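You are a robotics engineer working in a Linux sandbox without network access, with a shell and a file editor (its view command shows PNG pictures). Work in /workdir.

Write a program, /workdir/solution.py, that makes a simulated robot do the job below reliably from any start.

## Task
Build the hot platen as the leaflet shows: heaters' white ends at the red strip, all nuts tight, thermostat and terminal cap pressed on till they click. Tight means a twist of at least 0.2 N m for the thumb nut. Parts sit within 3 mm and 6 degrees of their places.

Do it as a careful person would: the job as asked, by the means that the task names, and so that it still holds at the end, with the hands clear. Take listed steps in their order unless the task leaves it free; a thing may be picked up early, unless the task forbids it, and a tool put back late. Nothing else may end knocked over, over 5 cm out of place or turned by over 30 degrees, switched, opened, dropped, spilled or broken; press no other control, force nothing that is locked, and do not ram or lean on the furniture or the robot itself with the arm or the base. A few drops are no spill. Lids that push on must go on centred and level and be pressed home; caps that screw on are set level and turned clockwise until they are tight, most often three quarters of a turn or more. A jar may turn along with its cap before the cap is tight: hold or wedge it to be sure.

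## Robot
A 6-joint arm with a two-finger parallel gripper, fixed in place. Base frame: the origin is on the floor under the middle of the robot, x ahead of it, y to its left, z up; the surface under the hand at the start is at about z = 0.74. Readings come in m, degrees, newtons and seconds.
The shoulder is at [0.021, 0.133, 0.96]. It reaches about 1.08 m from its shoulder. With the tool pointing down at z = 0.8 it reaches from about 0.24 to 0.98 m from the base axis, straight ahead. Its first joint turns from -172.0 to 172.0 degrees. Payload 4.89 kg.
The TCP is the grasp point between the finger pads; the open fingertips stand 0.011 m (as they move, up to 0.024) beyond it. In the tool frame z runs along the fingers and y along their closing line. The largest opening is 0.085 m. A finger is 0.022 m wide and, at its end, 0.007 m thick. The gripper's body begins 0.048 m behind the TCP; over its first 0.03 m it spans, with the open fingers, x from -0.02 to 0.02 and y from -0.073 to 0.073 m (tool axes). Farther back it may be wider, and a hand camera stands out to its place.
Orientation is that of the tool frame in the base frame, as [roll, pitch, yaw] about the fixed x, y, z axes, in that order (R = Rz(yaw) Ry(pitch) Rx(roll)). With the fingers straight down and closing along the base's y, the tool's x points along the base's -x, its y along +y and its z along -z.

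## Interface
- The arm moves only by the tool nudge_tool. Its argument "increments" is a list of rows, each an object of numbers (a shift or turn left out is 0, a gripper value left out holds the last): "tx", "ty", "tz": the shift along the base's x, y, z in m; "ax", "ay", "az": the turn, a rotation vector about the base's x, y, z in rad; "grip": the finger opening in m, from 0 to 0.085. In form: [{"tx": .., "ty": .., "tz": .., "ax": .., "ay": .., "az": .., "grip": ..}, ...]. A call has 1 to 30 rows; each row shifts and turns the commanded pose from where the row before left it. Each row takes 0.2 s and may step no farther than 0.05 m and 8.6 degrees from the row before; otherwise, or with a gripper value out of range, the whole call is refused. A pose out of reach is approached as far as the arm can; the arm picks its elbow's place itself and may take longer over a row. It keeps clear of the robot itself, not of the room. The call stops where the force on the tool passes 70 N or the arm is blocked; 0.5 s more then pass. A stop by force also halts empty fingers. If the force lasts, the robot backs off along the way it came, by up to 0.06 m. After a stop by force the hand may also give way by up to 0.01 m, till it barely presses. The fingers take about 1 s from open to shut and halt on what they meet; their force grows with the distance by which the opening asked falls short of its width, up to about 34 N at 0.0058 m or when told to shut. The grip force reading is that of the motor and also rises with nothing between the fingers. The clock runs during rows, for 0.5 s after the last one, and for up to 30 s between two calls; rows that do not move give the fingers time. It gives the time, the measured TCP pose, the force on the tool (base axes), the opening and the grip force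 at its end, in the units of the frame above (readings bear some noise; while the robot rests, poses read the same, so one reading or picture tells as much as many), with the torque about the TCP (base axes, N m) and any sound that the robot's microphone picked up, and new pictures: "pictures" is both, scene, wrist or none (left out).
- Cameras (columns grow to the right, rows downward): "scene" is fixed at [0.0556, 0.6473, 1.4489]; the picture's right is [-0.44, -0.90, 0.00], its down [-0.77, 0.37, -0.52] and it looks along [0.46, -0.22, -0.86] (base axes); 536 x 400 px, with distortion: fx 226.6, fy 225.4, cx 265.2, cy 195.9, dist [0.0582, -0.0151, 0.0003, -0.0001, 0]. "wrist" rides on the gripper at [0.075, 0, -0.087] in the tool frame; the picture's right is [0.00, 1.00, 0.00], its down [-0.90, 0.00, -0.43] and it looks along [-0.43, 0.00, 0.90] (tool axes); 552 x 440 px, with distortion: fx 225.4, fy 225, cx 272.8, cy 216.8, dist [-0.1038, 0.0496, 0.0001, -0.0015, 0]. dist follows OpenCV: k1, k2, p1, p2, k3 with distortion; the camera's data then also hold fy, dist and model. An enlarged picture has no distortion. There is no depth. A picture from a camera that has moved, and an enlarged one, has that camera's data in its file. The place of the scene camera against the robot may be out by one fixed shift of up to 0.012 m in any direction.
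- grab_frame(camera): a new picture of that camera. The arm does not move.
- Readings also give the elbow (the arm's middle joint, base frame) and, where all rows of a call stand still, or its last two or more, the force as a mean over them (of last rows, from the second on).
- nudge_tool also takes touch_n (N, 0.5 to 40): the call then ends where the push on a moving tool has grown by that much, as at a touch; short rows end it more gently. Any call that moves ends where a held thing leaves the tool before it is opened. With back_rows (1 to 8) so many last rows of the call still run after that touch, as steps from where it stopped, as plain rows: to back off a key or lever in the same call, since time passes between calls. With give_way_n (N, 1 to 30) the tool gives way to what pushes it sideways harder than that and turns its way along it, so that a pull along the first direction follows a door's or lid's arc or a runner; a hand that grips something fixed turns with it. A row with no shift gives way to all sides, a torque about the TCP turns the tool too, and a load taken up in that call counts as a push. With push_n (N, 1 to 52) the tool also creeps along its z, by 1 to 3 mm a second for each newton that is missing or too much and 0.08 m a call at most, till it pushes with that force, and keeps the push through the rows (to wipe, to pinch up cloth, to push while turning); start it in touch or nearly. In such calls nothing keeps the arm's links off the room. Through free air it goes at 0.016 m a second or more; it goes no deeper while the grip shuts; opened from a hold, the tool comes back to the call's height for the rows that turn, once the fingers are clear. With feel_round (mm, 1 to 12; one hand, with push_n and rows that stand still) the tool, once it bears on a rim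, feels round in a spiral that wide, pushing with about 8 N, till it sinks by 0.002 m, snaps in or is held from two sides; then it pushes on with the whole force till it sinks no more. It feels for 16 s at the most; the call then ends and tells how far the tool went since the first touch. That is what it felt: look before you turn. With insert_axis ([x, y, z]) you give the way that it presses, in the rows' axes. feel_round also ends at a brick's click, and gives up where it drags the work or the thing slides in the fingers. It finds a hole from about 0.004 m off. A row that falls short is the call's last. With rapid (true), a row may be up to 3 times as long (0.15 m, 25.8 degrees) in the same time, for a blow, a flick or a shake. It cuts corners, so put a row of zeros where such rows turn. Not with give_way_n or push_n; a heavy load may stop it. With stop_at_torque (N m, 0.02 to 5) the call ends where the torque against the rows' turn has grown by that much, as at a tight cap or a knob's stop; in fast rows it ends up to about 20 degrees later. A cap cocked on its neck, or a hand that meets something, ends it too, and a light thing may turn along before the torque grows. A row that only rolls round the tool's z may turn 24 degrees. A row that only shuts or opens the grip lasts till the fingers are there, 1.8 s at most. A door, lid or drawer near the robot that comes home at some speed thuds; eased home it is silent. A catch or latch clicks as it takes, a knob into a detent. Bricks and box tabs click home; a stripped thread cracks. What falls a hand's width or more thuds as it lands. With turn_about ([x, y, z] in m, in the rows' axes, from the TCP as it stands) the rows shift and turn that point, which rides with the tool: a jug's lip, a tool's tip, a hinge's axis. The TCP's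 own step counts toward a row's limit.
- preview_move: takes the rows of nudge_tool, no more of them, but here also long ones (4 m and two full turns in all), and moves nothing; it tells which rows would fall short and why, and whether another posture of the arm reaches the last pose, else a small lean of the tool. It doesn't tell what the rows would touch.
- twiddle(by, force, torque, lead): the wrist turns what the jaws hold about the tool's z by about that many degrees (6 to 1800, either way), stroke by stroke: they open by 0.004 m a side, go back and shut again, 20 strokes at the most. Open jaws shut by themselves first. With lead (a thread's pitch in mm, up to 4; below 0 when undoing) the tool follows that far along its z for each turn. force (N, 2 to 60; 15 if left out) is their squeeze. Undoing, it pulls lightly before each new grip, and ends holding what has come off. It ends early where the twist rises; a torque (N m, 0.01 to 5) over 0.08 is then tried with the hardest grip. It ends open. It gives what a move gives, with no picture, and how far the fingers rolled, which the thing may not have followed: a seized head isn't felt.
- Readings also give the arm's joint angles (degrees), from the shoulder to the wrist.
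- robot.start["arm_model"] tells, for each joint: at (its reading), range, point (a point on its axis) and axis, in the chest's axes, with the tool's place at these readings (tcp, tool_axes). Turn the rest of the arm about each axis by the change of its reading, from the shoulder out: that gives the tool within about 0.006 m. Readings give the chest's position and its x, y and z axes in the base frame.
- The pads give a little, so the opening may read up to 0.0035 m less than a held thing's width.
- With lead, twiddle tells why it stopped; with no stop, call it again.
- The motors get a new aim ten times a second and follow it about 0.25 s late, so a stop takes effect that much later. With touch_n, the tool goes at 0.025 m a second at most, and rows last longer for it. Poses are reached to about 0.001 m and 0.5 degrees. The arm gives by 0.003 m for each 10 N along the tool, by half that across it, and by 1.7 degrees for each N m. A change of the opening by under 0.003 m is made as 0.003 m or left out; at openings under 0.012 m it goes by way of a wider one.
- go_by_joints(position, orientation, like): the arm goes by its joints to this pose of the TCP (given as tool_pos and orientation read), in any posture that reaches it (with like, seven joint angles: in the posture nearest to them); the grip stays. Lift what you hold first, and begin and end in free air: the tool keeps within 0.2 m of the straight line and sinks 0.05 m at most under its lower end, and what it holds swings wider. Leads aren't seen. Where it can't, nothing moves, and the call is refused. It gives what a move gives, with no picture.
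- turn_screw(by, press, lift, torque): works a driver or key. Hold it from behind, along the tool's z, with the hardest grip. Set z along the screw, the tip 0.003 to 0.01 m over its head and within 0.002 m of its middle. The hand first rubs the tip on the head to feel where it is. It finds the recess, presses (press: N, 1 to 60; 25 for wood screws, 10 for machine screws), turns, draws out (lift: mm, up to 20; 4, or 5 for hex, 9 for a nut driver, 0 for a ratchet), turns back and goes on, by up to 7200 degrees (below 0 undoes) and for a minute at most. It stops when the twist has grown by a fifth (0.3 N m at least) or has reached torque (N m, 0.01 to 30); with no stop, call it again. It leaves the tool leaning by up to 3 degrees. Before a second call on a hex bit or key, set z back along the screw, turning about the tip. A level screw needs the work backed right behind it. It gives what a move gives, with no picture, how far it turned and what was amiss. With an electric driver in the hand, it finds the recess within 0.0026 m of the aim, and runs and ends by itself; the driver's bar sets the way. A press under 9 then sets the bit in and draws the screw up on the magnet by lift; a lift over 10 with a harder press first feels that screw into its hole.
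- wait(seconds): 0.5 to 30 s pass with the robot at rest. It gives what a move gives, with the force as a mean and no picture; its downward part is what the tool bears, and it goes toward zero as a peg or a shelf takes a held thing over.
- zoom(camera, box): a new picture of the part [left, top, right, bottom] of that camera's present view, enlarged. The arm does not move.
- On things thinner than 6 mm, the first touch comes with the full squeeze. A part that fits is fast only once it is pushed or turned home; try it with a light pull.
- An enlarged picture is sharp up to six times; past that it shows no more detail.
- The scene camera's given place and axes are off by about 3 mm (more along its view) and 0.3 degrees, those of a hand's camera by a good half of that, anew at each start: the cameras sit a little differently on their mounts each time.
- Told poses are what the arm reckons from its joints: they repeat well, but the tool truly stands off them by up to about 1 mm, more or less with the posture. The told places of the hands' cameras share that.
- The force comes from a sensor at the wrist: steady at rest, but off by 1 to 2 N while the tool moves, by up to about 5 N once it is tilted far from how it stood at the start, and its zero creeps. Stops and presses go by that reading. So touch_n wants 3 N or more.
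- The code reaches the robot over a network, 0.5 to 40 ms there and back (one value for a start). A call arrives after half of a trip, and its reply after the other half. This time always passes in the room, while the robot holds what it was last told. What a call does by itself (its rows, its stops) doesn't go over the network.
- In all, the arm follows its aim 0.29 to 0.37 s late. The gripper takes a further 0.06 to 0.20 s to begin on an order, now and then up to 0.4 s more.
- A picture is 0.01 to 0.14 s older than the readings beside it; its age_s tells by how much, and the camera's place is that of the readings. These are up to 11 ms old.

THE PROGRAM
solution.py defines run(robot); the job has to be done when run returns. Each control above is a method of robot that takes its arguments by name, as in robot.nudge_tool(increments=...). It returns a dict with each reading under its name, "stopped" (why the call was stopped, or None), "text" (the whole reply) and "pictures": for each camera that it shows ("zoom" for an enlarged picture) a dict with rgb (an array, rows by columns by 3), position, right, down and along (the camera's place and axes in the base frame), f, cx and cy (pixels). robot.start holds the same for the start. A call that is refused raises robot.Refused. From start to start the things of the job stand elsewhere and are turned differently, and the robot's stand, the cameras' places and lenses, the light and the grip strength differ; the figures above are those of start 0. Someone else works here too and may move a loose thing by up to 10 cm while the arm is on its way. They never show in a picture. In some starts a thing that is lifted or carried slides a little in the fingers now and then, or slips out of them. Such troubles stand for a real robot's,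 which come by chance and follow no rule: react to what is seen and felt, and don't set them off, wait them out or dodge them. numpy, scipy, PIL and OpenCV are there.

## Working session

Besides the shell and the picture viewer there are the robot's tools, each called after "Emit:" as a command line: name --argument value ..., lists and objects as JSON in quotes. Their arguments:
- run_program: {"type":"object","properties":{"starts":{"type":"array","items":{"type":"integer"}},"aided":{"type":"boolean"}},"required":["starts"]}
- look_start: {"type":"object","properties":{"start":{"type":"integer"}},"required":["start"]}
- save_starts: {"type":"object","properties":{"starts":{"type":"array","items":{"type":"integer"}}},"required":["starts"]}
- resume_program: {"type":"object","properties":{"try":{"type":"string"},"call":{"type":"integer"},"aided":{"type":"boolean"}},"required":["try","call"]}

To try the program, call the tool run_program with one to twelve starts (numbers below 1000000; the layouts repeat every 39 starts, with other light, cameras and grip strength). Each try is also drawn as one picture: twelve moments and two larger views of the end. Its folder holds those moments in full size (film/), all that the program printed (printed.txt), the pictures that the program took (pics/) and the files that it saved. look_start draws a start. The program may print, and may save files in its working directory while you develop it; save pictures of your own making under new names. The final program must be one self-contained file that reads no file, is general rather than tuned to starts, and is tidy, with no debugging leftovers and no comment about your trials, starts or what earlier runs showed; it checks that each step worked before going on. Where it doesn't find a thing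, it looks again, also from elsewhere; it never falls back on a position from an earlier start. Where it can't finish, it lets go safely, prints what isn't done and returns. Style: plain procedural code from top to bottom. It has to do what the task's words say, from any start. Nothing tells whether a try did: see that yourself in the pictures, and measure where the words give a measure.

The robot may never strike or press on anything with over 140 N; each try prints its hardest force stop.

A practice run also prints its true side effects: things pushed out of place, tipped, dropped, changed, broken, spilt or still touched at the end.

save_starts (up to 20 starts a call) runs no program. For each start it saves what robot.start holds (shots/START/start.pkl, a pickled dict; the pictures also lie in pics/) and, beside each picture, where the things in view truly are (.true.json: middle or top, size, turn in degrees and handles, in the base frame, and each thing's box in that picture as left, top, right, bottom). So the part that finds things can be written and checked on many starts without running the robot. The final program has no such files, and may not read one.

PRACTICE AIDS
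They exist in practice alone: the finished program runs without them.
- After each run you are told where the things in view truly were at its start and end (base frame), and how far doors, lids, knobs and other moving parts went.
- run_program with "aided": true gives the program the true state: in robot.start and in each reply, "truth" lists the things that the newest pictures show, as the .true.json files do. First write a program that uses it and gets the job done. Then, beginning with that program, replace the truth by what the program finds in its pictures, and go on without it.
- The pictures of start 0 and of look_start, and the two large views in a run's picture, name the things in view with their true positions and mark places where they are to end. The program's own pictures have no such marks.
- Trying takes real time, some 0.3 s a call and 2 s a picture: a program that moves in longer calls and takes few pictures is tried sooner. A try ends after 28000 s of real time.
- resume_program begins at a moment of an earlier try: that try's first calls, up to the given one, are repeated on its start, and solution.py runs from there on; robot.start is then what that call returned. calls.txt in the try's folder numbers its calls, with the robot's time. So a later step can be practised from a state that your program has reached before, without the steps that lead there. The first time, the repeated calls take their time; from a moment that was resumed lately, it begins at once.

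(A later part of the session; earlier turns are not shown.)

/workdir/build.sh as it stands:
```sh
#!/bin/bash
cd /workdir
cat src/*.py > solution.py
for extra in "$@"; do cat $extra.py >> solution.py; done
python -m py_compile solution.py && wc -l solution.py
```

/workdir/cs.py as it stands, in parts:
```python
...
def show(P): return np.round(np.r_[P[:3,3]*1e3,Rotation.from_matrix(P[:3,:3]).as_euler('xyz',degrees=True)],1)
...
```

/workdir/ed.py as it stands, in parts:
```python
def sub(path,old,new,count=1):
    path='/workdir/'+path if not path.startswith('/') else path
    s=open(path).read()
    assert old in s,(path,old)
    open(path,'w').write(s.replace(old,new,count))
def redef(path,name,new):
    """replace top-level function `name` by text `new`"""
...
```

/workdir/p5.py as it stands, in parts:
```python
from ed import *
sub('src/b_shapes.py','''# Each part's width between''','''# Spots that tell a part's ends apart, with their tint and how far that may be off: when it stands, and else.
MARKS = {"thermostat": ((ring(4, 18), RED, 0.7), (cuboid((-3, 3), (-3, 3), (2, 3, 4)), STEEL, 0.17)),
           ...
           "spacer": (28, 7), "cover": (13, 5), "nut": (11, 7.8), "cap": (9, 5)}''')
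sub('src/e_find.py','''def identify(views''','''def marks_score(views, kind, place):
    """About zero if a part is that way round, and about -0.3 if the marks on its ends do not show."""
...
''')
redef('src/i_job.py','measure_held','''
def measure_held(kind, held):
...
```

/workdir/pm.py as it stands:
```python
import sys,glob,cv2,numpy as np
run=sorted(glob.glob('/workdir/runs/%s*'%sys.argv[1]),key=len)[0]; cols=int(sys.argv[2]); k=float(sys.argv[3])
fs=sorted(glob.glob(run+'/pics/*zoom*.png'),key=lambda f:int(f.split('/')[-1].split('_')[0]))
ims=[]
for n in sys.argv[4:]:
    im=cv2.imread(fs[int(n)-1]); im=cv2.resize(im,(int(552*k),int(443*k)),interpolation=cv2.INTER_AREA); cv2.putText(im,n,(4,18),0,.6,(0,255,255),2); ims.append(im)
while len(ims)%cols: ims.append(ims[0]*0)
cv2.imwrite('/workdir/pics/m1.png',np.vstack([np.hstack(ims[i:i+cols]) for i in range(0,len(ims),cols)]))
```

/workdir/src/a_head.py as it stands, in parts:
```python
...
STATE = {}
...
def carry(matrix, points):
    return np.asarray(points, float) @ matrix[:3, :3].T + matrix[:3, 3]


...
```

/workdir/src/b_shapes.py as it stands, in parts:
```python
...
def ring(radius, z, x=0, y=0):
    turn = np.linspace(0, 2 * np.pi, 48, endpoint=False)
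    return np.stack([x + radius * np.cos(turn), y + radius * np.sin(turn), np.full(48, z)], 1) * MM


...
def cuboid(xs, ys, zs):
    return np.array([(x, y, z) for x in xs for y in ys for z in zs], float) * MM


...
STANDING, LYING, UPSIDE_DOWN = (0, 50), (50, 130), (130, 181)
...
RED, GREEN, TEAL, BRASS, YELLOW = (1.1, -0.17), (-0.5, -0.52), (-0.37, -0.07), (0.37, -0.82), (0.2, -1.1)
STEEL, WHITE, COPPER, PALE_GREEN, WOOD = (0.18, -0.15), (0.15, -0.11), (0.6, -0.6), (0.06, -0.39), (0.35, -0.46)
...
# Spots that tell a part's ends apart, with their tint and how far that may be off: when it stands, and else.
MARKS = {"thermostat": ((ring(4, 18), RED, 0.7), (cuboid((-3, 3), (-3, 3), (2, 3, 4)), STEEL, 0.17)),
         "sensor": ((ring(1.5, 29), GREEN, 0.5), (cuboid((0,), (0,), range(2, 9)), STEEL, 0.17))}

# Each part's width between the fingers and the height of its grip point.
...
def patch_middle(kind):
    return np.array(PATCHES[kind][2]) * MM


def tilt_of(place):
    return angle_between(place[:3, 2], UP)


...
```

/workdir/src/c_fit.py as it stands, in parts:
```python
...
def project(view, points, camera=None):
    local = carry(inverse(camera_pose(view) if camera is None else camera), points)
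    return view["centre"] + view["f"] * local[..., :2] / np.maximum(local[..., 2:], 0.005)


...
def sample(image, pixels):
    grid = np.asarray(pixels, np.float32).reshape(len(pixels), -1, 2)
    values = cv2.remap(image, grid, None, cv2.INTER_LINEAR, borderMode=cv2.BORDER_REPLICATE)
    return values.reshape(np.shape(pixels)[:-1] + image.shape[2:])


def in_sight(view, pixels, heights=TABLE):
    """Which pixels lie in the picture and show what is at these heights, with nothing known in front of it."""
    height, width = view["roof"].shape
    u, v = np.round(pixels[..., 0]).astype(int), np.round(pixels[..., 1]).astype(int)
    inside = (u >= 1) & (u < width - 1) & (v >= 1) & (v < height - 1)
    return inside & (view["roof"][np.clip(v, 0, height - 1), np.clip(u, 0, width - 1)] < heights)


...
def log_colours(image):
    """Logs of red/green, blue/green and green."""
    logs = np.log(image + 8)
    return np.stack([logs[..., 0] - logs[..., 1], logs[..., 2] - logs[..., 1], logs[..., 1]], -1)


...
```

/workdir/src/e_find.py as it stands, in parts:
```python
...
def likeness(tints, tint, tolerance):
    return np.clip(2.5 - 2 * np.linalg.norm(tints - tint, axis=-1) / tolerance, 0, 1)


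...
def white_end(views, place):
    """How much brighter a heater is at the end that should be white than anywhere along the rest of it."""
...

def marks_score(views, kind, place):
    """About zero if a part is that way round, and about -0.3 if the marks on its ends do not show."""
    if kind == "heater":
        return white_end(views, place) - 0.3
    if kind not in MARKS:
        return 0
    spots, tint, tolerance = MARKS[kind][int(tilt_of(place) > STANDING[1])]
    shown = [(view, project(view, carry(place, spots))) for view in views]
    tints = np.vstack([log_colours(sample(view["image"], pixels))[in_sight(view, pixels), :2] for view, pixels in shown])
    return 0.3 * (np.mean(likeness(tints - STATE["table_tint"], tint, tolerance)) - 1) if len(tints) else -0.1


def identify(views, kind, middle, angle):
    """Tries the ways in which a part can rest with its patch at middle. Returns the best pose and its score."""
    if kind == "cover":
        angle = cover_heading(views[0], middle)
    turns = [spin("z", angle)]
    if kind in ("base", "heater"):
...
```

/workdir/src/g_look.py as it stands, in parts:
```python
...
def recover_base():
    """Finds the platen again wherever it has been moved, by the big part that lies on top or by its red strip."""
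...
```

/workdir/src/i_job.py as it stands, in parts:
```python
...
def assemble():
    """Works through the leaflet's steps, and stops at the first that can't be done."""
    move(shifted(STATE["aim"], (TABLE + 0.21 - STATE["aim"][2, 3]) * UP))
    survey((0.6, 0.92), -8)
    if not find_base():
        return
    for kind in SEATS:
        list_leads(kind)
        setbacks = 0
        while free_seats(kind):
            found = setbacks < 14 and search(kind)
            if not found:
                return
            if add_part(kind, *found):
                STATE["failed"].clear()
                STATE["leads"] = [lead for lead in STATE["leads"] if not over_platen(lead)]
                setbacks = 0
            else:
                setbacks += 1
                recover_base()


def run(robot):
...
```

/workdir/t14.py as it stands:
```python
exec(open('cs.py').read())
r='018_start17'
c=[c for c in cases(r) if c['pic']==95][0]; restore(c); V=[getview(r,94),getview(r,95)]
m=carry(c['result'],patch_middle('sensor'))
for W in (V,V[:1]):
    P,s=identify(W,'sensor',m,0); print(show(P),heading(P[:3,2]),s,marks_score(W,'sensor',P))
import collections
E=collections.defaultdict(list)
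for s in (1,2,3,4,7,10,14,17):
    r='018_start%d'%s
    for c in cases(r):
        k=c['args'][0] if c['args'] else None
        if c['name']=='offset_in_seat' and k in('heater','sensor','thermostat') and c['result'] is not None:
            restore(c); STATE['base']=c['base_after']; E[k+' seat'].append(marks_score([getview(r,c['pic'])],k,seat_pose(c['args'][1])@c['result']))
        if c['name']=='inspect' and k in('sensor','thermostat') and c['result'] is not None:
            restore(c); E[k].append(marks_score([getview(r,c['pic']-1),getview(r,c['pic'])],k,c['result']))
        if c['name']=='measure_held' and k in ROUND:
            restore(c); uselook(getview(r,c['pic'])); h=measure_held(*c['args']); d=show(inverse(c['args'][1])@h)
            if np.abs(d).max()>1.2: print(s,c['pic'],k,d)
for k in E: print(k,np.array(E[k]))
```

```bash
cd /workdir && python - <<'EOF'
from ed import *
sub('src/b_shapes.py','''MARKS = {"thermostat": ((ring(4, 18), RED, 0.7), (cuboid((-3, 3), (-3, 3), (2, 3, 4)), STEEL, 0.17)),
         "sensor": ((ring(1.5, 29), GREEN, 0.5), (cuboid((0,), (0,), range(2, 9)), STEEL, 0.17))}''',
'''MARKS = {"thermostat": ((ring(4, 18), RED, 0.7), (cuboid((-3, 3), (-3, 3), (2, 3, 4)), STEEL, 0.17)),
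         "sensor": ((np.vstack([ring(radius, 29) for radius in (1, 2.5, 4)]), GREEN, 0.5),
                    (cuboid((0,), (0,), range(2, 9)), STEEL, 0.17))}''')
redef('src/e_find.py','marks_score','''
def marks_score(views, kind, place):
    """About zero if a part is that way round, and about -0.3 if the marks on its ends do not show."""
    if kind == "heater":
        return white_end(views, place) - 0.3
    if kind not in MARKS:
        return 0
    standing = tilt_of(place) < STANDING[1]
    spots, tint, tolerance = MARKS[kind][0 if standing else 1]
    shown = [(view, project(view, carry(place, spots))) for view in views]
    colours = np.vstack([sample(view["image"], pixels)[in_sight(view, pixels)] for view, pixels in shown])
    if not len(colours):
        return -0.1
    tints = log_colours(colours)[:, :2] - STATE["table_tint"]
    uneven = 1 - np.mean(likeness(tints, np.median(tints, axis=0), 0.25))
    return max(0.3 * (np.mean(likeness(tints, tint, tolerance)) - 1) - uneven * standing, -0.3)
''')
sub('src/i_job.py','''                setbacks += 1
                recover_base()''','''                setbacks += 1
                if setbacks % 4 == 0:
                    STATE["rejected"].append(carry(found[0], patch_middle(kind)))
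                recover_base()''')
EOF
python t14.py 2>&1 | tail -8; grep -n "vs truth" runs/018_start17/log.txt | sed -n 18,30p
```

```text
[232.5 540.2 745.1   3.2  88.9  16.8] 13.630579096965223 0.755028224120194 0.0
[ 232.5  539.8  746.8 -177.4   89.2 -162.6] 14.897170316629662 0.7918918918918919 0.0
heater seat [0.15 0.15 0.15 0.15 0.13 0.14 0.15 0.15 0.15 0.15 0.05 0.08 0.05 0.13 0.1  0.11 0.15 0.15 0.1  0.07 0.14 0.15 0.15 0.15 0.14 0.15 0.05 0.03 0.04 0.01]
thermostat [0. 0. 0. 0. 0. 0. 0.]
thermostat seat [0. 0. 0. 0. 0. 0. 0.]
sensor [ 0.    0.    0.    0.    0.    0.   -0.25]
sensor seat [ 0.   0.   0.   0.   0.   0.  -0.3]
249:   375 c236 p85       vs truth [-1.3 -0.6  0. ] tilt 0 0.0
252:   386 c243 p86       vs truth [-1.9 -1.7  2.8] tilt 0 3.1
271:   452 c270 p88       vs truth [-2.2 -1.8  3. ] tilt 0 0.2
292:   520 c298 p90       vs truth [-1.9 -1.9  2.2] tilt 1 0.4
307:   552 c313 p93       vs truth [-0.2 -0.4  0. ] tilt 0 0.2
318:   559 c317 p95     vs truth [10.4  1.4  1.4] tilt 90 91.0
322:   566 c321 p96       vs truth [9.9 2.1 1.4] tilt 90 91.0
325:   580 c328 p97       vs truth [ -1.3  -1.1 -10.6] tilt 179 0.2
334:   588 c336 p100       vs truth [ -1.7  -1.2 -12.3] tilt 180 0.3
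343:   599 c340 p102     vs truth [ 0.2 -0.6  0. ] tilt 0 0.0
347:   607 c344 p103       vs truth [ 0.1 -1.2 -0.2] tilt 0 0.2
350:   614 c349 p104       vs truth [ 0.3 -0.5 -0.5] tilt 0 0.0
361:   631 c361 p107       vs truth [ 0.1 -0.8 -1.4] tilt 0 0.6
```

```bash
cd /workdir && ./build.sh dev
```

```text
1592 solution.py
```

Emit:
run_program --starts '[2,17,0,5,6,8,9,11,12,13,15,16]' --aided true

```text
start 2: the program crashed; ended at 1677 s after 670 calls; force stops 0; side effects: none; picture: runs/019_start2/film.png
truly, at the start (base frame, m): cartridge heater middle [0.345, 0.748, 0.757], turned -71.0 degrees; cartridge heater middle [0.414, 0.683, 0.758], turned -47.0 degrees; cartridge heater middle [0.439, 0.657, 0.758], turned -47.0 degrees; cartridge heater middle [0.478, 0.565, 0.746], turned 135.0 degrees; heat sensor middle [0.801, 0.473, 0.754], turned 162.0 degrees; copper clamp bar middle [0.334, 0.505, 0.745], turned 149.0 degrees; insulating block middle [0.315, 0.758, 0.746], turned 43.0 degrees; copper clamp bar middle [0.33, 0.604, 0.745], turned -52.0 degrees; insulating block middle [0.163, 0.805, 0.746], turned -162.0 degrees; platen cover middle [0.819, 0.236, 0.767], turned -41.0 degrees; white spacer middle [0.556, 0.723, 0.747], turned -8.0 degrees; white spacer middle [0.418, 0.397, 0.747], turned -76.0 degrees; white spacer middle [0.618, 0.253, 0.747], turned -97.0 degrees; white spacer middle [0.642, 0.388, 0.747], turned 47.0 degrees; safety thermostat middle [0.72, 0.486, 0.749], turned 69.0 degrees; terminal cap middle [0.676, 0.189, 0.749], turned -50.0 degrees
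truly, at the end (base frame, m): platen cover middle [0.532, 0.49, 0.808], turned -45.0 degrees; terminal cap middle [0.609, 0.31, 0.752], turned 43.0 degrees; thumb nut middle [0.444, 0.503, 0.815], turned 22.0 degrees; thumb nut middle [0.546, 0.402, 0.815], turned 54.0 degrees; thumb nut middle [0.619, 0.476, 0.816], turned -82.0 degrees; thumb nut middle [0.517, 0.577, 0.815], turned -14.0 degrees; heater plate middle [0.532, 0.489, 0.78], turned -45.0 degrees; sensor stand middle [0.598, 0.612, 0.75], turned -45.0 degrees; heater stand middle [0.428, 0.667, 0.749], turned -47.0 degrees; leaflet middle [0.82, 0.683, 0.873], turned -46.0 degrees
Traceback (most recent call last):
  File "solution.py", line 1591, in run
    try: _run(_Robot(robot))
         ~~~~^^^^^^^^^^^^^^^
  File "solution.py", line 1488, in run
    assemble()
    ~~~~~~~~^^
  File "solution.py", line 1467, in assemble
    if add_part(kind, *found):
       ~~~~~~~~^^^^^^^^^^^^^^
  File "solution.py", line 1520, in inner
    try: r = fn(*a, **k)
             ~~^^^^^^^^^
  File "solution.py", line 1426, in add_part
    rests = resting_places(kind, place)
  File "solution.py", line 1520, in inner
    try: r = fn(*a, **k)
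             ~~^^^^^^^^^
  File "solution.py", line 1136, in resting_places
    turns = lying if kind == "sensor" else turns + lying * (tilt_of(place) > LYING[1])
                                                   ~~~~~~^~~~~~~~~~~~~~~~~~~~~~~~~~~~~
TypeError: can't multiply sequence by non-int of type 'numpy.bool'

start 17: the program ran to its end; ended at 1611 s after 644 calls; force stops 0; side effects: none; picture: runs/019_start17/film.png
truly, at the start (base frame, m): cartridge heater middle [0.269, 0.801, 0.75], turned 37.0 degrees; cartridge heater middle [0.343, 0.751, 0.758], turned -36.0 degrees; cartridge heater middle [0.372, 0.73, 0.758], turned -36.0 degrees; cartridge heater middle [0.402, 0.709, 0.758], turned -36.0 degrees; heat sensor middle [0.247, 0.544, 0.746], turned 104.0 degrees; copper clamp bar middle [0.24, 0.617, 0.745], turned -62.0 degrees; insulating block middle [0.161, 0.579, 0.746], turned 124.0 degrees; copper clamp bar middle [0.059, 0.777, 0.745], turned -179.0 degrees; insulating block middle [0.24, 0.921, 0.746], turned -27.0 degrees; platen cover middle [0.828, 0.332, 0.767], turned -32.0 degrees; white spacer middle [0.299, 0.492, 0.747], turned 103.0 degrees; safety thermostat middle [0.526, 0.685, 0.749], turned -58.0 degrees; terminal cap middle [0.398, 0.307, 0.749], turned 10.0 degrees; thumb nut middle [0.303, 0.415, 0.747], turned 163.0 degrees; thumb nut middle [0.527, 0.337, 0.747], turned 142.0 degrees; thumb nut middle [0.569, 0.483, 0.747], turned 24.0 degrees
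truly, at the end (base frame, m): platen cover middle [0.425, 0.523, 0.808], turned -45.0 degrees; terminal cap middle [0.464, 0.562, 0.822], turned 31.0 degrees; thumb nut middle [0.512, 0.509, 0.815], turned 110.0 degrees; thumb nut middle [0.337, 0.538, 0.815], turned 151.0 degrees; thumb nut middle [0.41, 0.611, 0.815], turned 92.0 degrees; thumb nut middle [0.438, 0.436, 0.815], turned -53.0 degrees; heater plate middle [0.424, 0.523, 0.78], turned -45.0 degrees; sensor stand middle [0.491, 0.647, 0.75], turned -45.0 degrees; heater stand middle [0.358, 0.74, 0.749], turned -36.0 degrees; leaflet middle [0.583, 0.831, 0.873], turned -41.0 degrees
solution.py:1509: UserWarning: Gimbal lock detected. Setting third angle to zero since it is not possible to uniquely determine all angles.
  if isinstance(x, (tuple, list)): return '(' + ','.join(map(_fmt, x[:6])) + ')'
The platen is built.

start 0: the program ran to its end; ended at 1549 s after 641 calls; force stops 0; side effects: none; picture: runs/019_start0/film.png
truly, at the start (base frame, m): cartridge heater middle [0.315, 0.697, 0.75], turned 104.0 degrees; cartridge heater middle [0.414, 0.706, 0.758], turned -22.0 degrees; cartridge heater middle [0.448, 0.693, 0.758], turned -22.0 degrees; cartridge heater middle [0.481, 0.68, 0.758], turned -22.0 degrees; heat sensor middle [0.658, 0.707, 0.754], turned 56.0 degrees; copper clamp bar middle [0.155, 0.851, 0.745], turned 36.0 degrees; insulating block middle [0.488, 0.829, 0.746], turned -46.0 degrees; copper clamp bar middle [0.339, 0.516, 0.745], turned 154.0 degrees; insulating block middle [0.33, 0.875, 0.746], turned 41.0 degrees; platen cover middle [0.904, 0.37, 0.767], turned -76.0 degrees; white spacer middle [0.457, 0.464, 0.747], turned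 151.0 degrees; white spacer middle [0.556, 0.733, 0.747], turned 144.0 degrees; white spacer middle [0.714, 0.579, 0.747], turned -91.0 degrees; safety thermostat middle [0.657, 0.577, 0.749], turned -93.0 degrees; terminal cap middle [0.718, 0.192, 0.749], turned -112.0 degrees; thumb nut middle [0.527, 0.393, 0.747], turned 17.0 degrees
truly, at the end (base frame, m): platen cover middle [0.566, 0.524, 0.808], turned -45.0 degrees; terminal cap middle [0.605, 0.562, 0.822], turned -82.0 degrees; thumb nut middle [0.58, 0.436, 0.815], turned -80.0 degrees; thumb nut middle [0.653, 0.509, 0.815], turned 134.0 degrees; thumb nut middle [0.478, 0.538, 0.815], turned 57.0 degrees; thumb nut middle [0.552, 0.611, 0.815], turned -3.0 degrees; heater plate middle [0.566, 0.523, 0.78], turned -45.0 degrees; sensor stand middle [0.633, 0.647, 0.75], turned -45.0 degrees; leaflet middle [0.796, 0.757, 0.873], turned -43.0 degrees; heater stand middle [0.431, 0.7, 0.749], turned -22.0 degrees
The platen is built.

start 5: the program ran to its end; ended at 1501 s after 604 calls; force stops 0; side effects: none; picture: runs/019_start5/film.png
truly, at the start (base frame, m): cartridge heater middle [0.449, 0.779, 0.758], turned -43.0 degrees; cartridge heater middle [0.476, 0.755, 0.758], turned -43.0 degrees; cartridge heater middle [0.502, 0.731, 0.758], turned -43.0 degrees; copper clamp bar middle [0.209, 0.735, 0.745], turned -78.0 degrees; insulating block middle [0.333, 0.858, 0.746], turned 31.0 degrees; copper clamp bar middle [0.377, 0.661, 0.745], turned -74.0 degrees; insulating block middle [0.297, 0.918, 0.746], turned 31.0 degrees; platen cover middle [0.852, 0.384, 0.767], turned -38.0 degrees; white spacer middle [0.346, 0.478, 0.747], turned -21.0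 degrees; white spacer middle [0.485, 0.359, 0.747], turned -82.0 degrees; white spacer middle [0.644, 0.334, 0.747], turned 56.0 degrees; white spacer middle [0.604, 0.763, 0.747], turned -18.0 degrees; terminal cap middle [0.679, 0.396, 0.749], turned -36.0 degrees; thumb nut middle [0.458, 0.472, 0.747], turned 46.0 degrees; thumb nut middle [0.505, 0.424, 0.747], turned 176.0 degrees; thumb nut middle [0.577, 0.405, 0.747], turned -72.0 degrees
truly, at the end (base frame, m): platen cover middle [0.53, 0.559, 0.808], turned -46.0 degrees; terminal cap middle [0.57, 0.597, 0.822], turned -22.0 degrees; thumb nut middle [0.516, 0.646, 0.815], turned 72.0 degrees; thumb nut middle [0.544, 0.471, 0.815], turned 81.0 degrees; thumb nut middle [0.618, 0.544, 0.815], turned -91.0 degrees; thumb nut middle [0.442, 0.573, 0.815], turned 67.0 degrees; heater plate middle [0.53, 0.558, 0.78], turned -45.0 degrees; sensor stand middle [0.598, 0.682, 0.75], turned -45.0 degrees; heater stand middle [0.462, 0.767, 0.749], turned -43.0 degrees; leaflet middle [0.709, 0.86, 0.873], turned -48.0 degrees
The platen is built.

start 6: the program ran to its end; ended at 1703 s after 667 calls; force stops 0; side effects: none; picture: runs/019_start6/film.png
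truly, at the start (base frame, m): cartridge heater middle [0.33, 0.845, 0.758], turned 155.0 degrees; cartridge heater middle [0.35, 0.688, 0.758], turned -46.0 degrees; cartridge heater middle [0.375, 0.662, 0.758], turned -46.0 degrees; cartridge heater middle [0.4, 0.636, 0.758], turned -46.0 degrees; heat sensor middle [0.577, 0.571, 0.754], turned 166.0 degrees; copper clamp bar middle [0.266, 0.617, 0.745], turned -45.0 degrees; insulating block middle [0.282, 0.826, 0.746], turned 28.0 degrees; copper clamp bar middle [0.221, 0.519, 0.745], turned -74.0 degrees; insulating block middle [0.105, 0.713, 0.746], turned 64.0 degrees; platen cover middle [0.797, 0.329, 0.767], turned -100.0 degrees; white spacer middle [0.576, 0.395, 0.747], turned 50.0 degrees; white spacer middle [0.54, 0.55, 0.747], turned 47.0 degrees; white spacer middle [0.65, 0.273, 0.747], turned -41.0 degrees; white spacer middle [0.415, 0.389, 0.747], turned -63.0 degrees; safety thermostat middle [0.592, 0.636, 0.749], turned -130.0 degrees; terminal cap middle [0.575, 0.158, 0.749], turned 22.0 degrees
truly, at the end (base frame, m): platen cover middle [0.461, 0.488, 0.808], turned -45.0 degrees; terminal cap middle [0.5, 0.527, 0.822], turned 65.0 degrees; thumb nut middle [0.446, 0.576, 0.815], turned -37.0 degrees; thumb nut middle [0.372, 0.502, 0.815], turned -161.0 degrees; thumb nut middle [0.548, 0.473, 0.815], turned -135.0 degrees; thumb nut middle [0.474, 0.4, 0.815], turned 130.0 degrees; heater plate middle [0.46, 0.488, 0.78], turned -45.0 degrees; sensor stand middle [0.527, 0.612, 0.75], turned -45.0 degrees; heater stand middle [0.363, 0.675, 0.749], turned -46.0 degrees; leaflet middle [0.677, 0.738, 0.873], turned -42.0 degrees
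The platen is built.

start 8: the program ran to its end; ended at 1102 s after 716 calls; force stops 0; side effects: none; picture: runs/019_start8/film.png
truly, at the start (base frame, m): cartridge heater middle [0.419, 0.809, 0.746], turned -49.0 degrees; cartridge heater middle [0.435, 0.707, 0.758], turned -63.0 degrees; cartridge heater middle [0.452, 0.675, 0.758], turned -63.0 degrees; cartridge heater middle [0.468, 0.643, 0.758], turned -63.0 degrees; heat sensor middle [0.712, 0.492, 0.754], turned -167.0 degrees; copper clamp bar middle [0.381, 0.429, 0.745], turned 123.0 degrees; insulating block middle [0.271, 0.918, 0.746], turned 53.0 degrees; copper clamp bar middle [0.296, 0.588, 0.745], turned -165.0 degrees; insulating block middle [0.305, 0.796, 0.746], turned -100.0 degrees; platen cover middle [0.884, 0.331, 0.767], turned -180.0 degrees; white spacer middle [0.556, 0.281, 0.747], turned -30.0 degrees; white spacer middle [0.573, 0.206, 0.747], turned -172.0 degrees; white spacer middle [0.396, 0.575, 0.747], turned -24.0 degrees; white spacer middle [0.596, 0.378, 0.747], turned -86.0 degrees; safety thermostat middle [0.676, 0.553, 0.749], turned -53.0 degrees; terminal cap middle [0.76, 0.166, 0.749], turned 52.0 degrees
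truly, at the end (base frame, m): cartridge heater middle [0.518, 0.501, 0.762], turned -45.0 degrees; cartridge heater middle [0.564, 0.455, 0.762], turned 136.0 degrees; cartridge heater middle [0.497, 0.522, 0.762], turned -45.0 degrees; cartridge heater middle [0.543, 0.476, 0.762], turned -45.0 degrees; heat sensor middle [0.712, 0.492, 0.755], turned -167.0 degrees; copper clamp bar middle [0.381, 0.429, 0.745], turned 123.0 degrees; insulating block middle [0.271, 0.918, 0.746], turned 53.0 degrees; copper clamp bar middle [0.296, 0.588, 0.745], turned -165.0 degrees; insulating block middle [0.305, 0.796, 0.746], turned -100.0 degrees; platen cover middle [0.884, 0.331, 0.767], turned -180.0 degrees; white spacer middle [0.556, 0.281, 0.747], turned -30.0 degrees; white spacer middle [0.573, 0.206, 0.747], turned -172.0 degrees; white spacer middle [0.396, 0.575, 0.747], turned -24.0 degrees; white spacer middle [0.596, 0.378, 0.747], turned -86.0 degrees; safety thermostat middle [0.544, 0.502, 0.775], turned -52.0 degrees; terminal cap middle [0.76, 0.166, 0.749], turned 52.0 degrees
Not done: sensor (1), bar (2), block (2), spacer (4), cover (1), nut (4), cap (1)

start 9: the program crashed; ended at 840 s after 512 calls; force stops 0; side effects: none; picture: runs/019_start9/film.png
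truly, at the start (base frame, m): cartridge heater middle [0.266, 0.736, 0.746], turned 151.0 degrees; cartridge heater middle [0.456, 0.704, 0.758], turned -41.0 degrees; cartridge heater middle [0.483, 0.68, 0.758], turned -41.0 degrees; cartridge heater middle [0.51, 0.657, 0.758], turned -41.0 degrees; heat sensor middle [0.741, 0.525, 0.754], turned -48.0 degrees; copper clamp bar middle [0.466, 0.836, 0.745], turned 141.0 degrees; insulating block middle [0.264, 0.541, 0.746], turned 157.0 degrees; copper clamp bar middle [0.321, 0.721, 0.745], turned -137.0 degrees; insulating block middle [0.197, 0.752, 0.746], turned -152.0 degrees; platen cover middle [0.862, 0.253, 0.767], turned 45.0 degrees; white spacer middle [0.415, 0.579, 0.747], turned -34.0 degrees; white spacer middle [0.7, 0.42, 0.747], turned 103.0 degrees; white spacer middle [0.716, 0.579, 0.747], turned -119.0 degrees; white spacer middle [0.676, 0.535, 0.747], turned -161.0 degrees; safety thermostat middle [0.666, 0.586, 0.749], turned -16.0 degrees; terminal cap middle [0.647, 0.121, 0.749], turned -147.0 degrees
truly, at the end (base frame, m): platen cover middle [0.531, 0.488, 0.808], turned -45.0 degrees; terminal cap middle [0.647, 0.121, 0.749], turned -147.0 degrees; thumb nut middle [0.584, 0.328, 0.747], turned -84.0 degrees; thumb nut middle [0.626, 0.246, 0.747], turned 50.0 degrees; thumb nut middle [0.64, 0.353, 0.747], turned -73.0 degrees; thumb nut middle [0.734, 0.298, 0.747], turned 4.0 degrees; heater plate middle [0.53, 0.488, 0.78], turned -45.0 degrees
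Traceback (most recent call last):
  File "solution.py", line 1591, in run
    try: _run(_Robot(robot))
         ~~~~^^^^^^^^^^^^^^^
  File "solution.py", line 1488, in run
    assemble()
    ~~~~~~~~^^
  File "solution.py", line 1467, in assemble
    if add_part(kind, *found):
       ~~~~~~~~^^^^^^^^^^^^^^
  File "solution.py", line 1520, in inner
    try: r = fn(*a, **k)
             ~~^^^^^^^^^
  File "solution.py", line 1426, in add_part
    rests = resting_places(kind, place)
  File "solution.py", line 1520, in inner
    try: r = fn(*a, **k)
             ~~^^^^^^^^^
  File "solution.py", line 1136, in resting_places
    turns = lying if kind == "sensor" else turns + lying * (tilt_of(place) > LYING[1])
                                                   ~~~~~~^~~~~~~~~~~~~~~~~~~~~~~~~~~~~
TypeError: can't multiply sequence by non-int of type 'numpy.bool'

start 11: the program ran to its end; ended at 1629 s after 645 calls; force stops 0; side effects: none; picture: runs/019_start11/film.png
truly, at the start (base frame, m): cartridge heater middle [0.337, 0.757, 0.758], turned -4.0 degrees; cartridge heater middle [0.405, 0.663, 0.758], turned -64.0 degrees; cartridge heater middle [0.421, 0.631, 0.758], turned -64.0 degrees; cartridge heater middle [0.437, 0.599, 0.758], turned -64.0 degrees; heat sensor middle [0.432, 0.445, 0.754], turned -48.0 degrees; copper clamp bar middle [0.348, 0.462, 0.745], turned 132.0 degrees; insulating block middle [0.309, 0.752, 0.746], turned -155.0 degrees; copper clamp bar middle [0.183, 0.679, 0.745], turned 142.0 degrees; insulating block middle [0.245, 0.876, 0.746], turned 79.0 degrees; platen cover middle [0.788, 0.201, 0.767], turned 46.0 degrees; white spacer middle [0.562, 0.312, 0.747], turned -174.0 degrees; white spacer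 middle [0.68, 0.413, 0.747], turned -58.0 degrees; safety thermostat middle [0.671, 0.567, 0.749], turned -29.0 degrees; terminal cap middle [0.587, 0.267, 0.749], turned -66.0 degrees; thumb nut middle [0.443, 0.359, 0.747], turned -66.0 degrees; thumb nut middle [0.521, 0.347, 0.747], turned -36.0 degrees
truly, at the end (base frame, m): platen cover middle [0.532, 0.488, 0.808], turned -45.0 degrees; terminal cap middle [0.571, 0.527, 0.822], turned -49.0 degrees; thumb nut middle [0.618, 0.473, 0.815], turned -93.0 degrees; thumb nut middle [0.544, 0.4, 0.815], turned -147.0 degrees; thumb nut middle [0.517, 0.576, 0.815], turned 65.0 degrees; thumb nut middle [0.443, 0.503, 0.815], turned -21.0 degrees; heater plate middle [0.53, 0.488, 0.78], turned -45.0 degrees; sensor stand middle [0.598, 0.612, 0.75], turned -45.0 degrees; heater stand middle [0.413, 0.647, 0.749], turned -64.0 degrees; leaflet middle [0.783, 0.691, 0.873], turned -47.0 degrees
The platen is built.

start 12: the program ran to its end; ended at 1553 s after 640 calls; force stops 0; side effects: none; picture: runs/019_start12/film.png
truly, at the start (base frame, m): cartridge heater middle [0.421, 0.722, 0.758], turned 132.0 degrees; cartridge heater middle [0.345, 0.769, 0.758], turned -70.0 degrees; cartridge heater middle [0.484, 0.683, 0.758], turned -47.0 degrees; cartridge heater middle [0.509, 0.656, 0.758], turned -47.0 degrees; heat sensor middle [0.738, 0.506, 0.754], turned -131.0 degrees; copper clamp bar middle [0.407, 0.407, 0.745], turned 149.0 degrees; insulating block middle [0.323, 0.759, 0.746], turned 49.0 degrees; copper clamp bar middle [0.325, 0.591, 0.745], turned 107.0 degrees; insulating block middle [0.235, 0.799, 0.746], turned 48.0 degrees; platen cover middle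 [0.888, 0.317, 0.767], turned 166.0 degrees; white spacer middle [0.62, 0.673, 0.747], turned 86.0 degrees; white spacer middle [0.587, 0.378, 0.747], turned 171.0 degrees; white spacer middle [0.635, 0.285, 0.747], turned 128.0 degrees; white spacer middle [0.762, 0.16, 0.747], turned 61.0 degrees; safety thermostat middle [0.675, 0.514, 0.749], turned -3.0 degrees; terminal cap middle [0.71, 0.238, 0.749], turned -95.0 degrees
truly, at the end (base frame, m): platen cover middle [0.53, 0.486, 0.808], turned -46.0 degrees; terminal cap middle [0.57, 0.525, 0.822], turned -65.0 degrees; thumb nut middle [0.544, 0.398, 0.815], turned -119.0 degrees; thumb nut middle [0.443, 0.501, 0.815], turned -140.0 degrees; thumb nut middle [0.618, 0.471, 0.815], turned -77.0 degrees; thumb nut middle [0.517, 0.574, 0.815], turned 28.0 degrees; heater plate middle [0.53, 0.486, 0.78], turned -46.0 degrees; sensor stand middle [0.598, 0.612, 0.75], turned -45.0 degrees; heater stand middle [0.472, 0.696, 0.749], turned -47.0 degrees; leaflet middle [0.698, 0.799, 0.873], turned -43.0 degrees
The platen is built.

start 13: the program ran to its end; ended at 1515 s after 601 calls; force stops 0; side effects: none; picture: runs/019_start13/film.png
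truly, at the start (base frame, m): cartridge heater middle [0.402, 0.835, 0.746], turned -50.0 degrees; cartridge heater middle [0.398, 0.734, 0.758], turned -65.0 degrees; cartridge heater middle [0.413, 0.701, 0.758], turned -65.0 degrees; cartridge heater middle [0.428, 0.668, 0.758], turned -65.0 degrees; heat sensor middle [0.767, 0.479, 0.754], turned 15.0 degrees; copper clamp bar middle [0.181, 0.705, 0.745], turned -117.0 degrees; insulating block middle [0.312, 0.533, 0.746], turned -53.0 degrees; copper clamp bar middle [0.356, 0.849, 0.745], turned 41.0 degrees; insulating block middle [0.208, 0.924, 0.746], turned -77.0 degrees; platen cover middle [0.837, 0.36, 0.767], turned -117.0 degrees; white spacer middle [0.684, 0.419, 0.747], turned -153.0 degrees; white spacer middle [0.708, 0.485, 0.747], turned -10.0 degrees; white spacer middle [0.592, 0.596, 0.747], turned -142.0 degrees; white spacer middle [0.669, 0.191, 0.747], turned -1.0 degrees; safety thermostat middle [0.648, 0.628, 0.749], turned 161.0 degrees; terminal cap middle [0.597, 0.325, 0.749], turned 15.0 degrees
truly, at the end (base frame, m): platen cover middle [0.495, 0.524, 0.808], turned -45.0 degrees; terminal cap middle [0.534, 0.563, 0.822], turned 30.0 degrees; thumb nut middle [0.48, 0.611, 0.815], turned -100.0 degrees; thumb nut middle [0.407, 0.537, 0.815], turned -158.0 degrees; thumb nut middle [0.509, 0.436, 0.816], turned 55.0 degrees; thumb nut middle [0.582, 0.51, 0.816], turned 140.0 degrees; heater plate middle [0.495, 0.523, 0.78], turned -45.0 degrees; sensor stand middle [0.562, 0.647, 0.75], turned -45.0 degrees; heater stand middle [0.405, 0.718, 0.749], turned -65.0 degrees; leaflet middle [0.704, 0.8, 0.873], turned -42.0 degrees
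The platen is built.

start 15: the program ran to its end; ended at 1602 s after 644 calls; force stops 0; side effects: none; picture: runs/019_start15/film.png
truly, at the start (base frame, m): cartridge heater middle [0.4, 0.723, 0.746], turned -32.0 degrees; cartridge heater middle [0.44, 0.636, 0.758], turned -47.0 degrees; cartridge heater middle [0.464, 0.61, 0.758], turned -47.0 degrees; cartridge heater middle [0.489, 0.584, 0.758], turned -47.0 degrees; heat sensor middle [0.764, 0.38, 0.754], turned -33.0 degrees; copper clamp bar middle [0.298, 0.468, 0.745], turned 85.0 degrees; insulating block middle [0.312, 0.786, 0.746], turned -22.0 degrees; copper clamp bar middle [0.49, 0.296, 0.745], turned -34.0 degrees; insulating block middle [0.138, 0.628, 0.746], turned 145.0 degrees; platen cover middle [0.951, 0.306, 0.767], turned -7.0 degrees; white spacer middle [0.381, 0.359, 0.747], turned 107.0 degrees; white spacer middle [0.427, 0.271, 0.747], turned -92.0 degrees; white spacer middle [0.636, 0.481, 0.747], turned 172.0 degrees; white spacer middle [0.685, 0.405, 0.747], turned 147.0 degrees; safety thermostat middle [0.667, 0.534, 0.749], turned -119.0 degrees; terminal cap middle [0.598, 0.208, 0.749], turned 175.0 degrees
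truly, at the end (base frame, m): platen cover middle [0.531, 0.417, 0.808], turned -45.0 degrees; terminal cap middle [0.57, 0.456, 0.822], turned -170.0 degrees; thumb nut middle [0.618, 0.403, 0.815], turned -41.0 degrees; thumb nut middle [0.516, 0.505, 0.815], turned -66.0 degrees; thumb nut middle [0.442, 0.431, 0.816], turned 175.0 degrees; thumb nut middle [0.544, 0.329, 0.816], turned 31.0 degrees; heater plate middle [0.53, 0.417, 0.78], turned -45.0 degrees; sensor stand middle [0.598, 0.541, 0.75], turned -45.0 degrees; leaflet middle [0.719, 0.672, 0.873], turned -45.0 degrees; heater stand middle [0.452, 0.623, 0.749], turned -47.0 degrees
The platen is built.

start 16: the program ran to its end; ended at 1579 s after 629 calls; force stops 0; side effects: none; picture: runs/019_start16/film.png
truly, at the start (base frame, m): cartridge heater middle [0.396, 0.64, 0.758], turned -50.0 degrees; cartridge heater middle [0.382, 0.734, 0.758], turned 119.0 degrees; cartridge heater middle [0.442, 0.585, 0.758], turned -50.0 degrees; cartridge heater middle [0.465, 0.557, 0.758], turned -50.0 degrees; heat sensor middle [0.664, 0.644, 0.754], turned -65.0 degrees; copper clamp bar middle [0.436, 0.403, 0.745], turned 127.0 degrees; insulating block middle [0.377, 0.745, 0.746], turned 63.0 degrees; copper clamp bar middle [0.262, 0.775, 0.745], turned -157.0 degrees; insulating block middle [0.221, 0.611, 0.746], turned -60.0 degrees; platen cover middle [0.865, 0.233, 0.767], turned -84.0 degrees; white spacer middle [0.802, 0.393, 0.747], turned -80.0 degrees; white spacer middle [0.524, 0.331, 0.747], turned 13.0 degrees; white spacer middle [0.652, 0.38, 0.747], turned 123.0 degrees; white spacer middle [0.608, 0.276, 0.747], turned 175.0 degrees;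 safety thermostat middle [0.769, 0.555, 0.749], turned -80.0 degrees; terminal cap middle [0.562, 0.235, 0.749], turned -58.0 degrees
truly, at the end (base frame, m): platen cover middle [0.565, 0.454, 0.808], turned -45.0 degrees; terminal cap middle [0.605, 0.492, 0.822], turned -43.0 degrees; thumb nut middle [0.551, 0.541, 0.815], turned -7.0 degrees; thumb nut middle [0.579, 0.365, 0.815], turned -138.0 degrees; thumb nut middle [0.653, 0.439, 0.815], turned 49.0 degrees; thumb nut middle [0.478, 0.467, 0.815], turned -56.0 degrees; heater plate middle [0.565, 0.453, 0.78], turned -45.0 degrees; sensor stand middle [0.633, 0.576, 0.75], turned -45.0 degrees; heater stand middle [0.431, 0.599, 0.749], turned -50.0 degrees; leaflet middle [0.829, 0.692, 0.873], turned -45.0 degrees
The platen is built.
```

```bash
cd /workdir && python sm.py 019 300
```

```text
== 019_start0 1549 c641 p188 END 20 | The platen is built.
    68s p22 heater NO: refit 0.0713@p23 TAKEFAIL@p23
   202s p48 heater NO: LEFT THE@c140
   264s p59 thermostat ok: slid[0,0,0,0,0,0] s0.54@p61
   584s p125 spacer NO: LEFT THE@c396
  1098s p162 nut ok: slid[0,0,-4,0,0,0] s0.96@p164
== 019_start2 1677 c670 p193 END 19 | se turns + lying * (tilt_of(place) > LYING[1])
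                                                   ~~~~~~^~~~~~~~~~~~~~~~~~~~~~~~~~~~~
TypeError: can't multiply sequence by non-int of type 'numpy.bool'
    72s p22 heater ok: slid[0,-1,-2,0,4,0] s0.84@p24
   210s p47 heater NO: none@p42 none@p43 none@p44 cost inf cost inf touch8@c140 shove
   240s p51 heater NO: cost inf set_down
   318s p64 thermostat ok: slid[0,0,0,0,0,0] s0.46@p66
  1616s p183 cap NO: THUD@c641 LEFT THE@c641 NOLINE@p184
  1648s p188 cap NO: touch7@c658 TAKEFAIL@p189
  end: cap cost 32.4
== 019_start5 1501 c604 p176 END 20 | The platen is built.
   101s p29 heater ok: err[0,0,3]@p29
   223s p50 thermostat ok: slid[0,0,0,0,0,0] s0.44@p52
   449s p92 spacer ok: slid[0,0,0,0,0,0] s0.49@p94 feel
== 019_start6 1703 c667 p196 END 20 | The platen is built.
    74s p22 heater NO: LEFT THE@c52
   136s p33 heater NO: cost inf set_down
   258s p55 heater ok: none@p53
   295s p62 thermostat ok: slid[0,0,0,0,0,0] s0.45@p64
   483s p90 block NO: LEFT THE@c296 NOLINE@p91
   703s p132 spacer ok: slid[0,0,0,0,0,0] s0.49@p134
  1419s p175 nut NO: TAKEFAIL@p176
== 019_start8 1102 c716 p256 END 5 | Not done: sensor (1), bar (2), block (2), spacer (4), cover (1), nut (4), cap (1)
    71s p22 heater NO: LEFT THE@c53 NOLINE@p23
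    99s p27 heater NO: cost 26.7 cost 26.6 touch7@c70 TAKEFAIL@p29
   123s p32 heater NO: cost 38.6 cost 38.5 touch7@c85 TAKEFAIL@p34
   147s p37 heater NO: cost 35 cost 34.6 touch7@c100 TAKEFAIL@p39
   172s p42 heater NO: cost 24 cost 23.8 shove
   202s p47 heater NO: cost 30.9 cost 30.8 touch7@c132 TAKEFAIL@p49
   226s p52 heater NO: cost 30 cost 29.3 touch7@c147 TAKEFAIL@p54
   250s p57 heater NO: cost 24.3 cost 24.1 touch7@c162 TAKEFAIL@p59
   276s p63 heater NO: cost 21.6 cost 17 shove
   346s p76 heater NO: cost 27.7 cost 27.5 touch7@c224 TAKEFAIL@p78
   372s p81 heater NO: cost 20.9 cost 20.8 touch7@c239 TAKEFAIL@p83
   396s p86 heater NO: cost 29.3 cost 28.5 touch7@c254 TAKEFAIL@p88
   420s p91 heater NO: cost 25.9 cost 23.6 shove
   449s p95 heater NO: cost 37.3 cost 19.9 touch7@c285 TAKEFAIL@p97
   478s p100 heater NO: touch7@c298 TAKEFAIL@p101
   501s p104 heater NO: cost 30.8 cost 16.8 touch7@c313 TAKEFAIL@p106
   525s p109 heater NO: cost 31.7 cost 21.3 shove
   553s p113 heater NO: cost 35.9 set_down
   680s p136 heater NO: none@p133 LEFT THE@c423
   705s p140 heater NO: TAKEFAIL@p141
   728s p144 heater NO: cost 16 set_down
   762s p150 heater NO: cost 18.8 set_down
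   898s p192 heater ok: none@p155 none@p156 none@p159 none@p160 none@p161 none@p163 none@p164 none@p165 none@p167 none@p169 none@p172 none@p174 SURVEY@p174
   937s p199 thermostat ok: slid[0,0,0,0,0,0] s0.46@p201
  end: sensor none@p205 none@p206 SURVEY@p206 none@p223 none@p224 SURVEY@p224 none@p255 none@p256
== 019_start9 840 c512 p155 END 15 | se turns + lying * (tilt_of(place) > LYING[1])
                                                   ~~~~~~^~~~~~~~~~~~~~~~~~~~~~~~~~~~~
TypeError: can't multiply sequence by non-int of type 'numpy.bool'
   256s p56 thermostat ok: slid[0,0,0,0,0,0] s0.44@p58
   385s p77 bar NO: LEFT THE@c249
   457s p88 block NO: LEFT THE@c290 NOLINE@p89
   601s p115 spacer NO: refit 0.00133@p116 TAKEFAIL@p116
   805s p150 nut NO: LEFT THE@c500
  end: nut cost inf
== 019_start11 1629 c645 p188 END 20 | The platen is built.
    73s p22 heater NO: LEFT THE@c52
   255s p54 thermostat ok: slid[0,0,0,0,0,0] s0.53@p56
   507s p96 spacer NO: refit 0.00015@p97 TAKEFAIL@p97
   677s p133 cover NO: LEFT THE@c436
== 019_start12 1553 c640 p181 END 20 | The platen is built.
   144s p36 heater NO: cost 14.1 set_down
   516s p98 spacer ok: slid[0,0,0,0,0,0] s0.46@p100
== 019_start13 1515 c601 p179 END 20 | The platen is built.
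   121s p33 heater ok: none@p31
   573s p120 spacer ok: slid[0,0,0,0,0,0] s0.46@p122 feel
== 019_start15 1602 c644 p189 END 20 | The platen is built.
   551s p104 spacer ok: track[0,0,0] s0.51@p107
   620s p120 spacer NO: LEFT THE@c389
   928s p147 nut NO: refit 0.000563@p148 TAKEFAIL@p148
== 019_start16 1579 c629 p180 END 20 | The platen is built.
   315s p64 bar ok: slid[0,0,-3,0,4,0] s0.86@p66
   440s p85 block NO: refit 0.0266@p86 TAKEFAIL@p86
== 019_start17 1611 c644 p187 END 20 | k detected. Setting third angle to zero since it is not possible to uniquely determine all angles.
  if isinstance(x, (tuple, list)): return '(' + ','.join(map(_fmt, x[:6])) + ')'
The platen is built.
   249s p59 sensor NO: cost 50.1 set_down
   294s p67 sensor ok: none@p64
   505s p102 spacer ok: slid[0,0,0,0,0,0] s0.53@p104 feel
  1561s p179 cap ok: press_on_top
```

```bash
cd /workdir && python pm.py 019_start8 4 0.6 21 22 23 26 27 29 34 39 42 47 63 76 && sed -n '/p22 /,/p33 /p' runs/019_start8/log.txt | cut -c1-210 | head -50
```

```text
    71 c45 p22  identify ([435.6 706.4 758. 0. -0.4 27.2],0.989)
    71 c45 p22  identify ([435.7 706.4 757.9 0. -0.4 27.2],0.98)
    71 c45 p22 inspect  -> ([435.6 706.4 758. 0. -0.4 27.2],({},{})) 
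    71 c45 p22     vs truth [ 0.6 -0.6  0. ] tilt 0 0.4
    71 c45 p22 > add_part heater [435.6 706.4 758. 0. -0.4 27.2] ({},{})
    71 c45 p22  plan_grasp  -> (2.81,[ 435.6 706.4 778.4 -180.  0. -152.8],2,[ 497.3 520.8 782.6 -180. -0.4 -135.2]) 
    78 c49 p23   refit  -> ([435.7 706.2 758. 0. -0.3 27. ],0.739) 
    78 c49 p23       vs truth [ 0.7 -0.8 -0. ] tilt 0 0.3
    83 c52 p23  take  -> [ -0.6 0. 20.4 180. 0.1 180. ] 
    85 c53 p23     . nudge_tool {} [474.4 588.7 859.5] F [-0.2, 1.1, -0.2]  0.0   stopped in row 6: the held thing left the tool; the commanded pose is now t
    85 c53 p23  line_up  -> ([ -0.6 0. 20.4 180. 0.1 180. ],None) 
    87 c55 p23 add_part  -> None 
    91 c57 p24 recover_base  -> True 
    91 c57 p24 recover_base [-0.1 -0.4 -0. 0. -0. -0. ] best 0.85 of 22
    91 c57 p24 > inspect heater [474 589 740]
    94 c59 p25  sightings ({}) heater -> (([470 642 752],28),([451 678 752],28),([463 464 772],132)) 
    96 c61 p26     drift [ 0.05 -0.42  0.  ] [ 0.03 -0.08 -0.02]
    96 c61 p26  sightings ({}) heater -> (([468 640 752],28),([451 676 752],28),([415 802 752],40)) 
    99 c63 p27     drift [ 0.14 -0.44  0.01] [ 0.02 -0.08 -0.02]
    99 c63 p27  identify ([468.5 642. 758.8 -0. -0.2 27.9],0.93)
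    99 c63 p27  identify ([468.5 642. 758.6 -0. -0.3 27.9],0.924)
    99 c63 p27 inspect  -> ([468.5 642. 758.8 -0. -0.2 27.9],({},{})) 
    99 c63 p27     vs truth [ 0.5 -1.   0.8] tilt 0 0.2
    99 c63 p27 > add_part heater [468.5 642. 758.8 -0. -0.2 27.9] ({},{})
    99 c63 p27  plan_grasp  -> (26.7,[ 469.8 639.6 779. 172.  0. -152.1],2,[ 496.9 520.7 782.6 -180. -0.2 -135.2]) 
   102 c65 p28  resting_places  -> ([556.5 714. 746.2 0. 0. 147.5],[556.5 714. 746.2 0. 0. -32.5]) 
   102 c65 p28  plan_grasp  -> (26.6,[ 469.8 639.6 779. 172.  0. -152.1],0,[556.4 714. 766.5 180. -0.2 -32.5]) 
   109 c69 p29   refit  -> ([468.4 641.9 758.7 -0. -0. 27.7],0.919) 
   109 c69 p29       vs truth [ 0.4 -1.1  0.7] tilt 0 0.0
   112 c70 p29     . nudge_tool {'touch_n': 7} [470.1 639.7 785.5] F [0.0, -0.5, 0.9]  0.0195   stopped in row 8: the force on the tool changed by as much as was asked; th
   114 c72 p29  take  -> None 
   114 c72 p29 add_part  -> False 
   117 c74 p30 recover_base  -> True 
   117 c74 p30 recover_base [-0.2 -0.1 0. 0. -0. -0. ] best 0.85 of 22
   117 c74 p30 > inspect heater [469 642 759]
   120 c76 p31  sightings ({}) heater -> (([470 640 752],28),([453 676 752],28),([413 800 752],40)) 
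   123 c78 p32  identify ([469. 642. 757.7 -0. 0.2 27.8],0.965)
   123 c78 p32  identify ([469. 642. 757.6 -0. 0.2 27.8],0.946)
   123 c78 p32 inspect  -> ([469. 642. 757.7 -0. 0.2 27.8],({},{})) 
   123 c78 p32     vs truth [ 1.  -1.  -0.3] tilt 0 0.2
   123 c78 p32 > add_part heater [469. 642. 757.7 -0. 0.2 27.8] ({},{})
   123 c78 p32  plan_grasp  -> (38.6,[ 478.8 644.1 777.8 172. -5. -152.2],2,[ 503.4 527.5 782.6 -180. -4.8 -135.2]) 
   126 c80 p33      drift [-0.13 -0.41 -0.08] [-0.01 -0.07  0.02]
```

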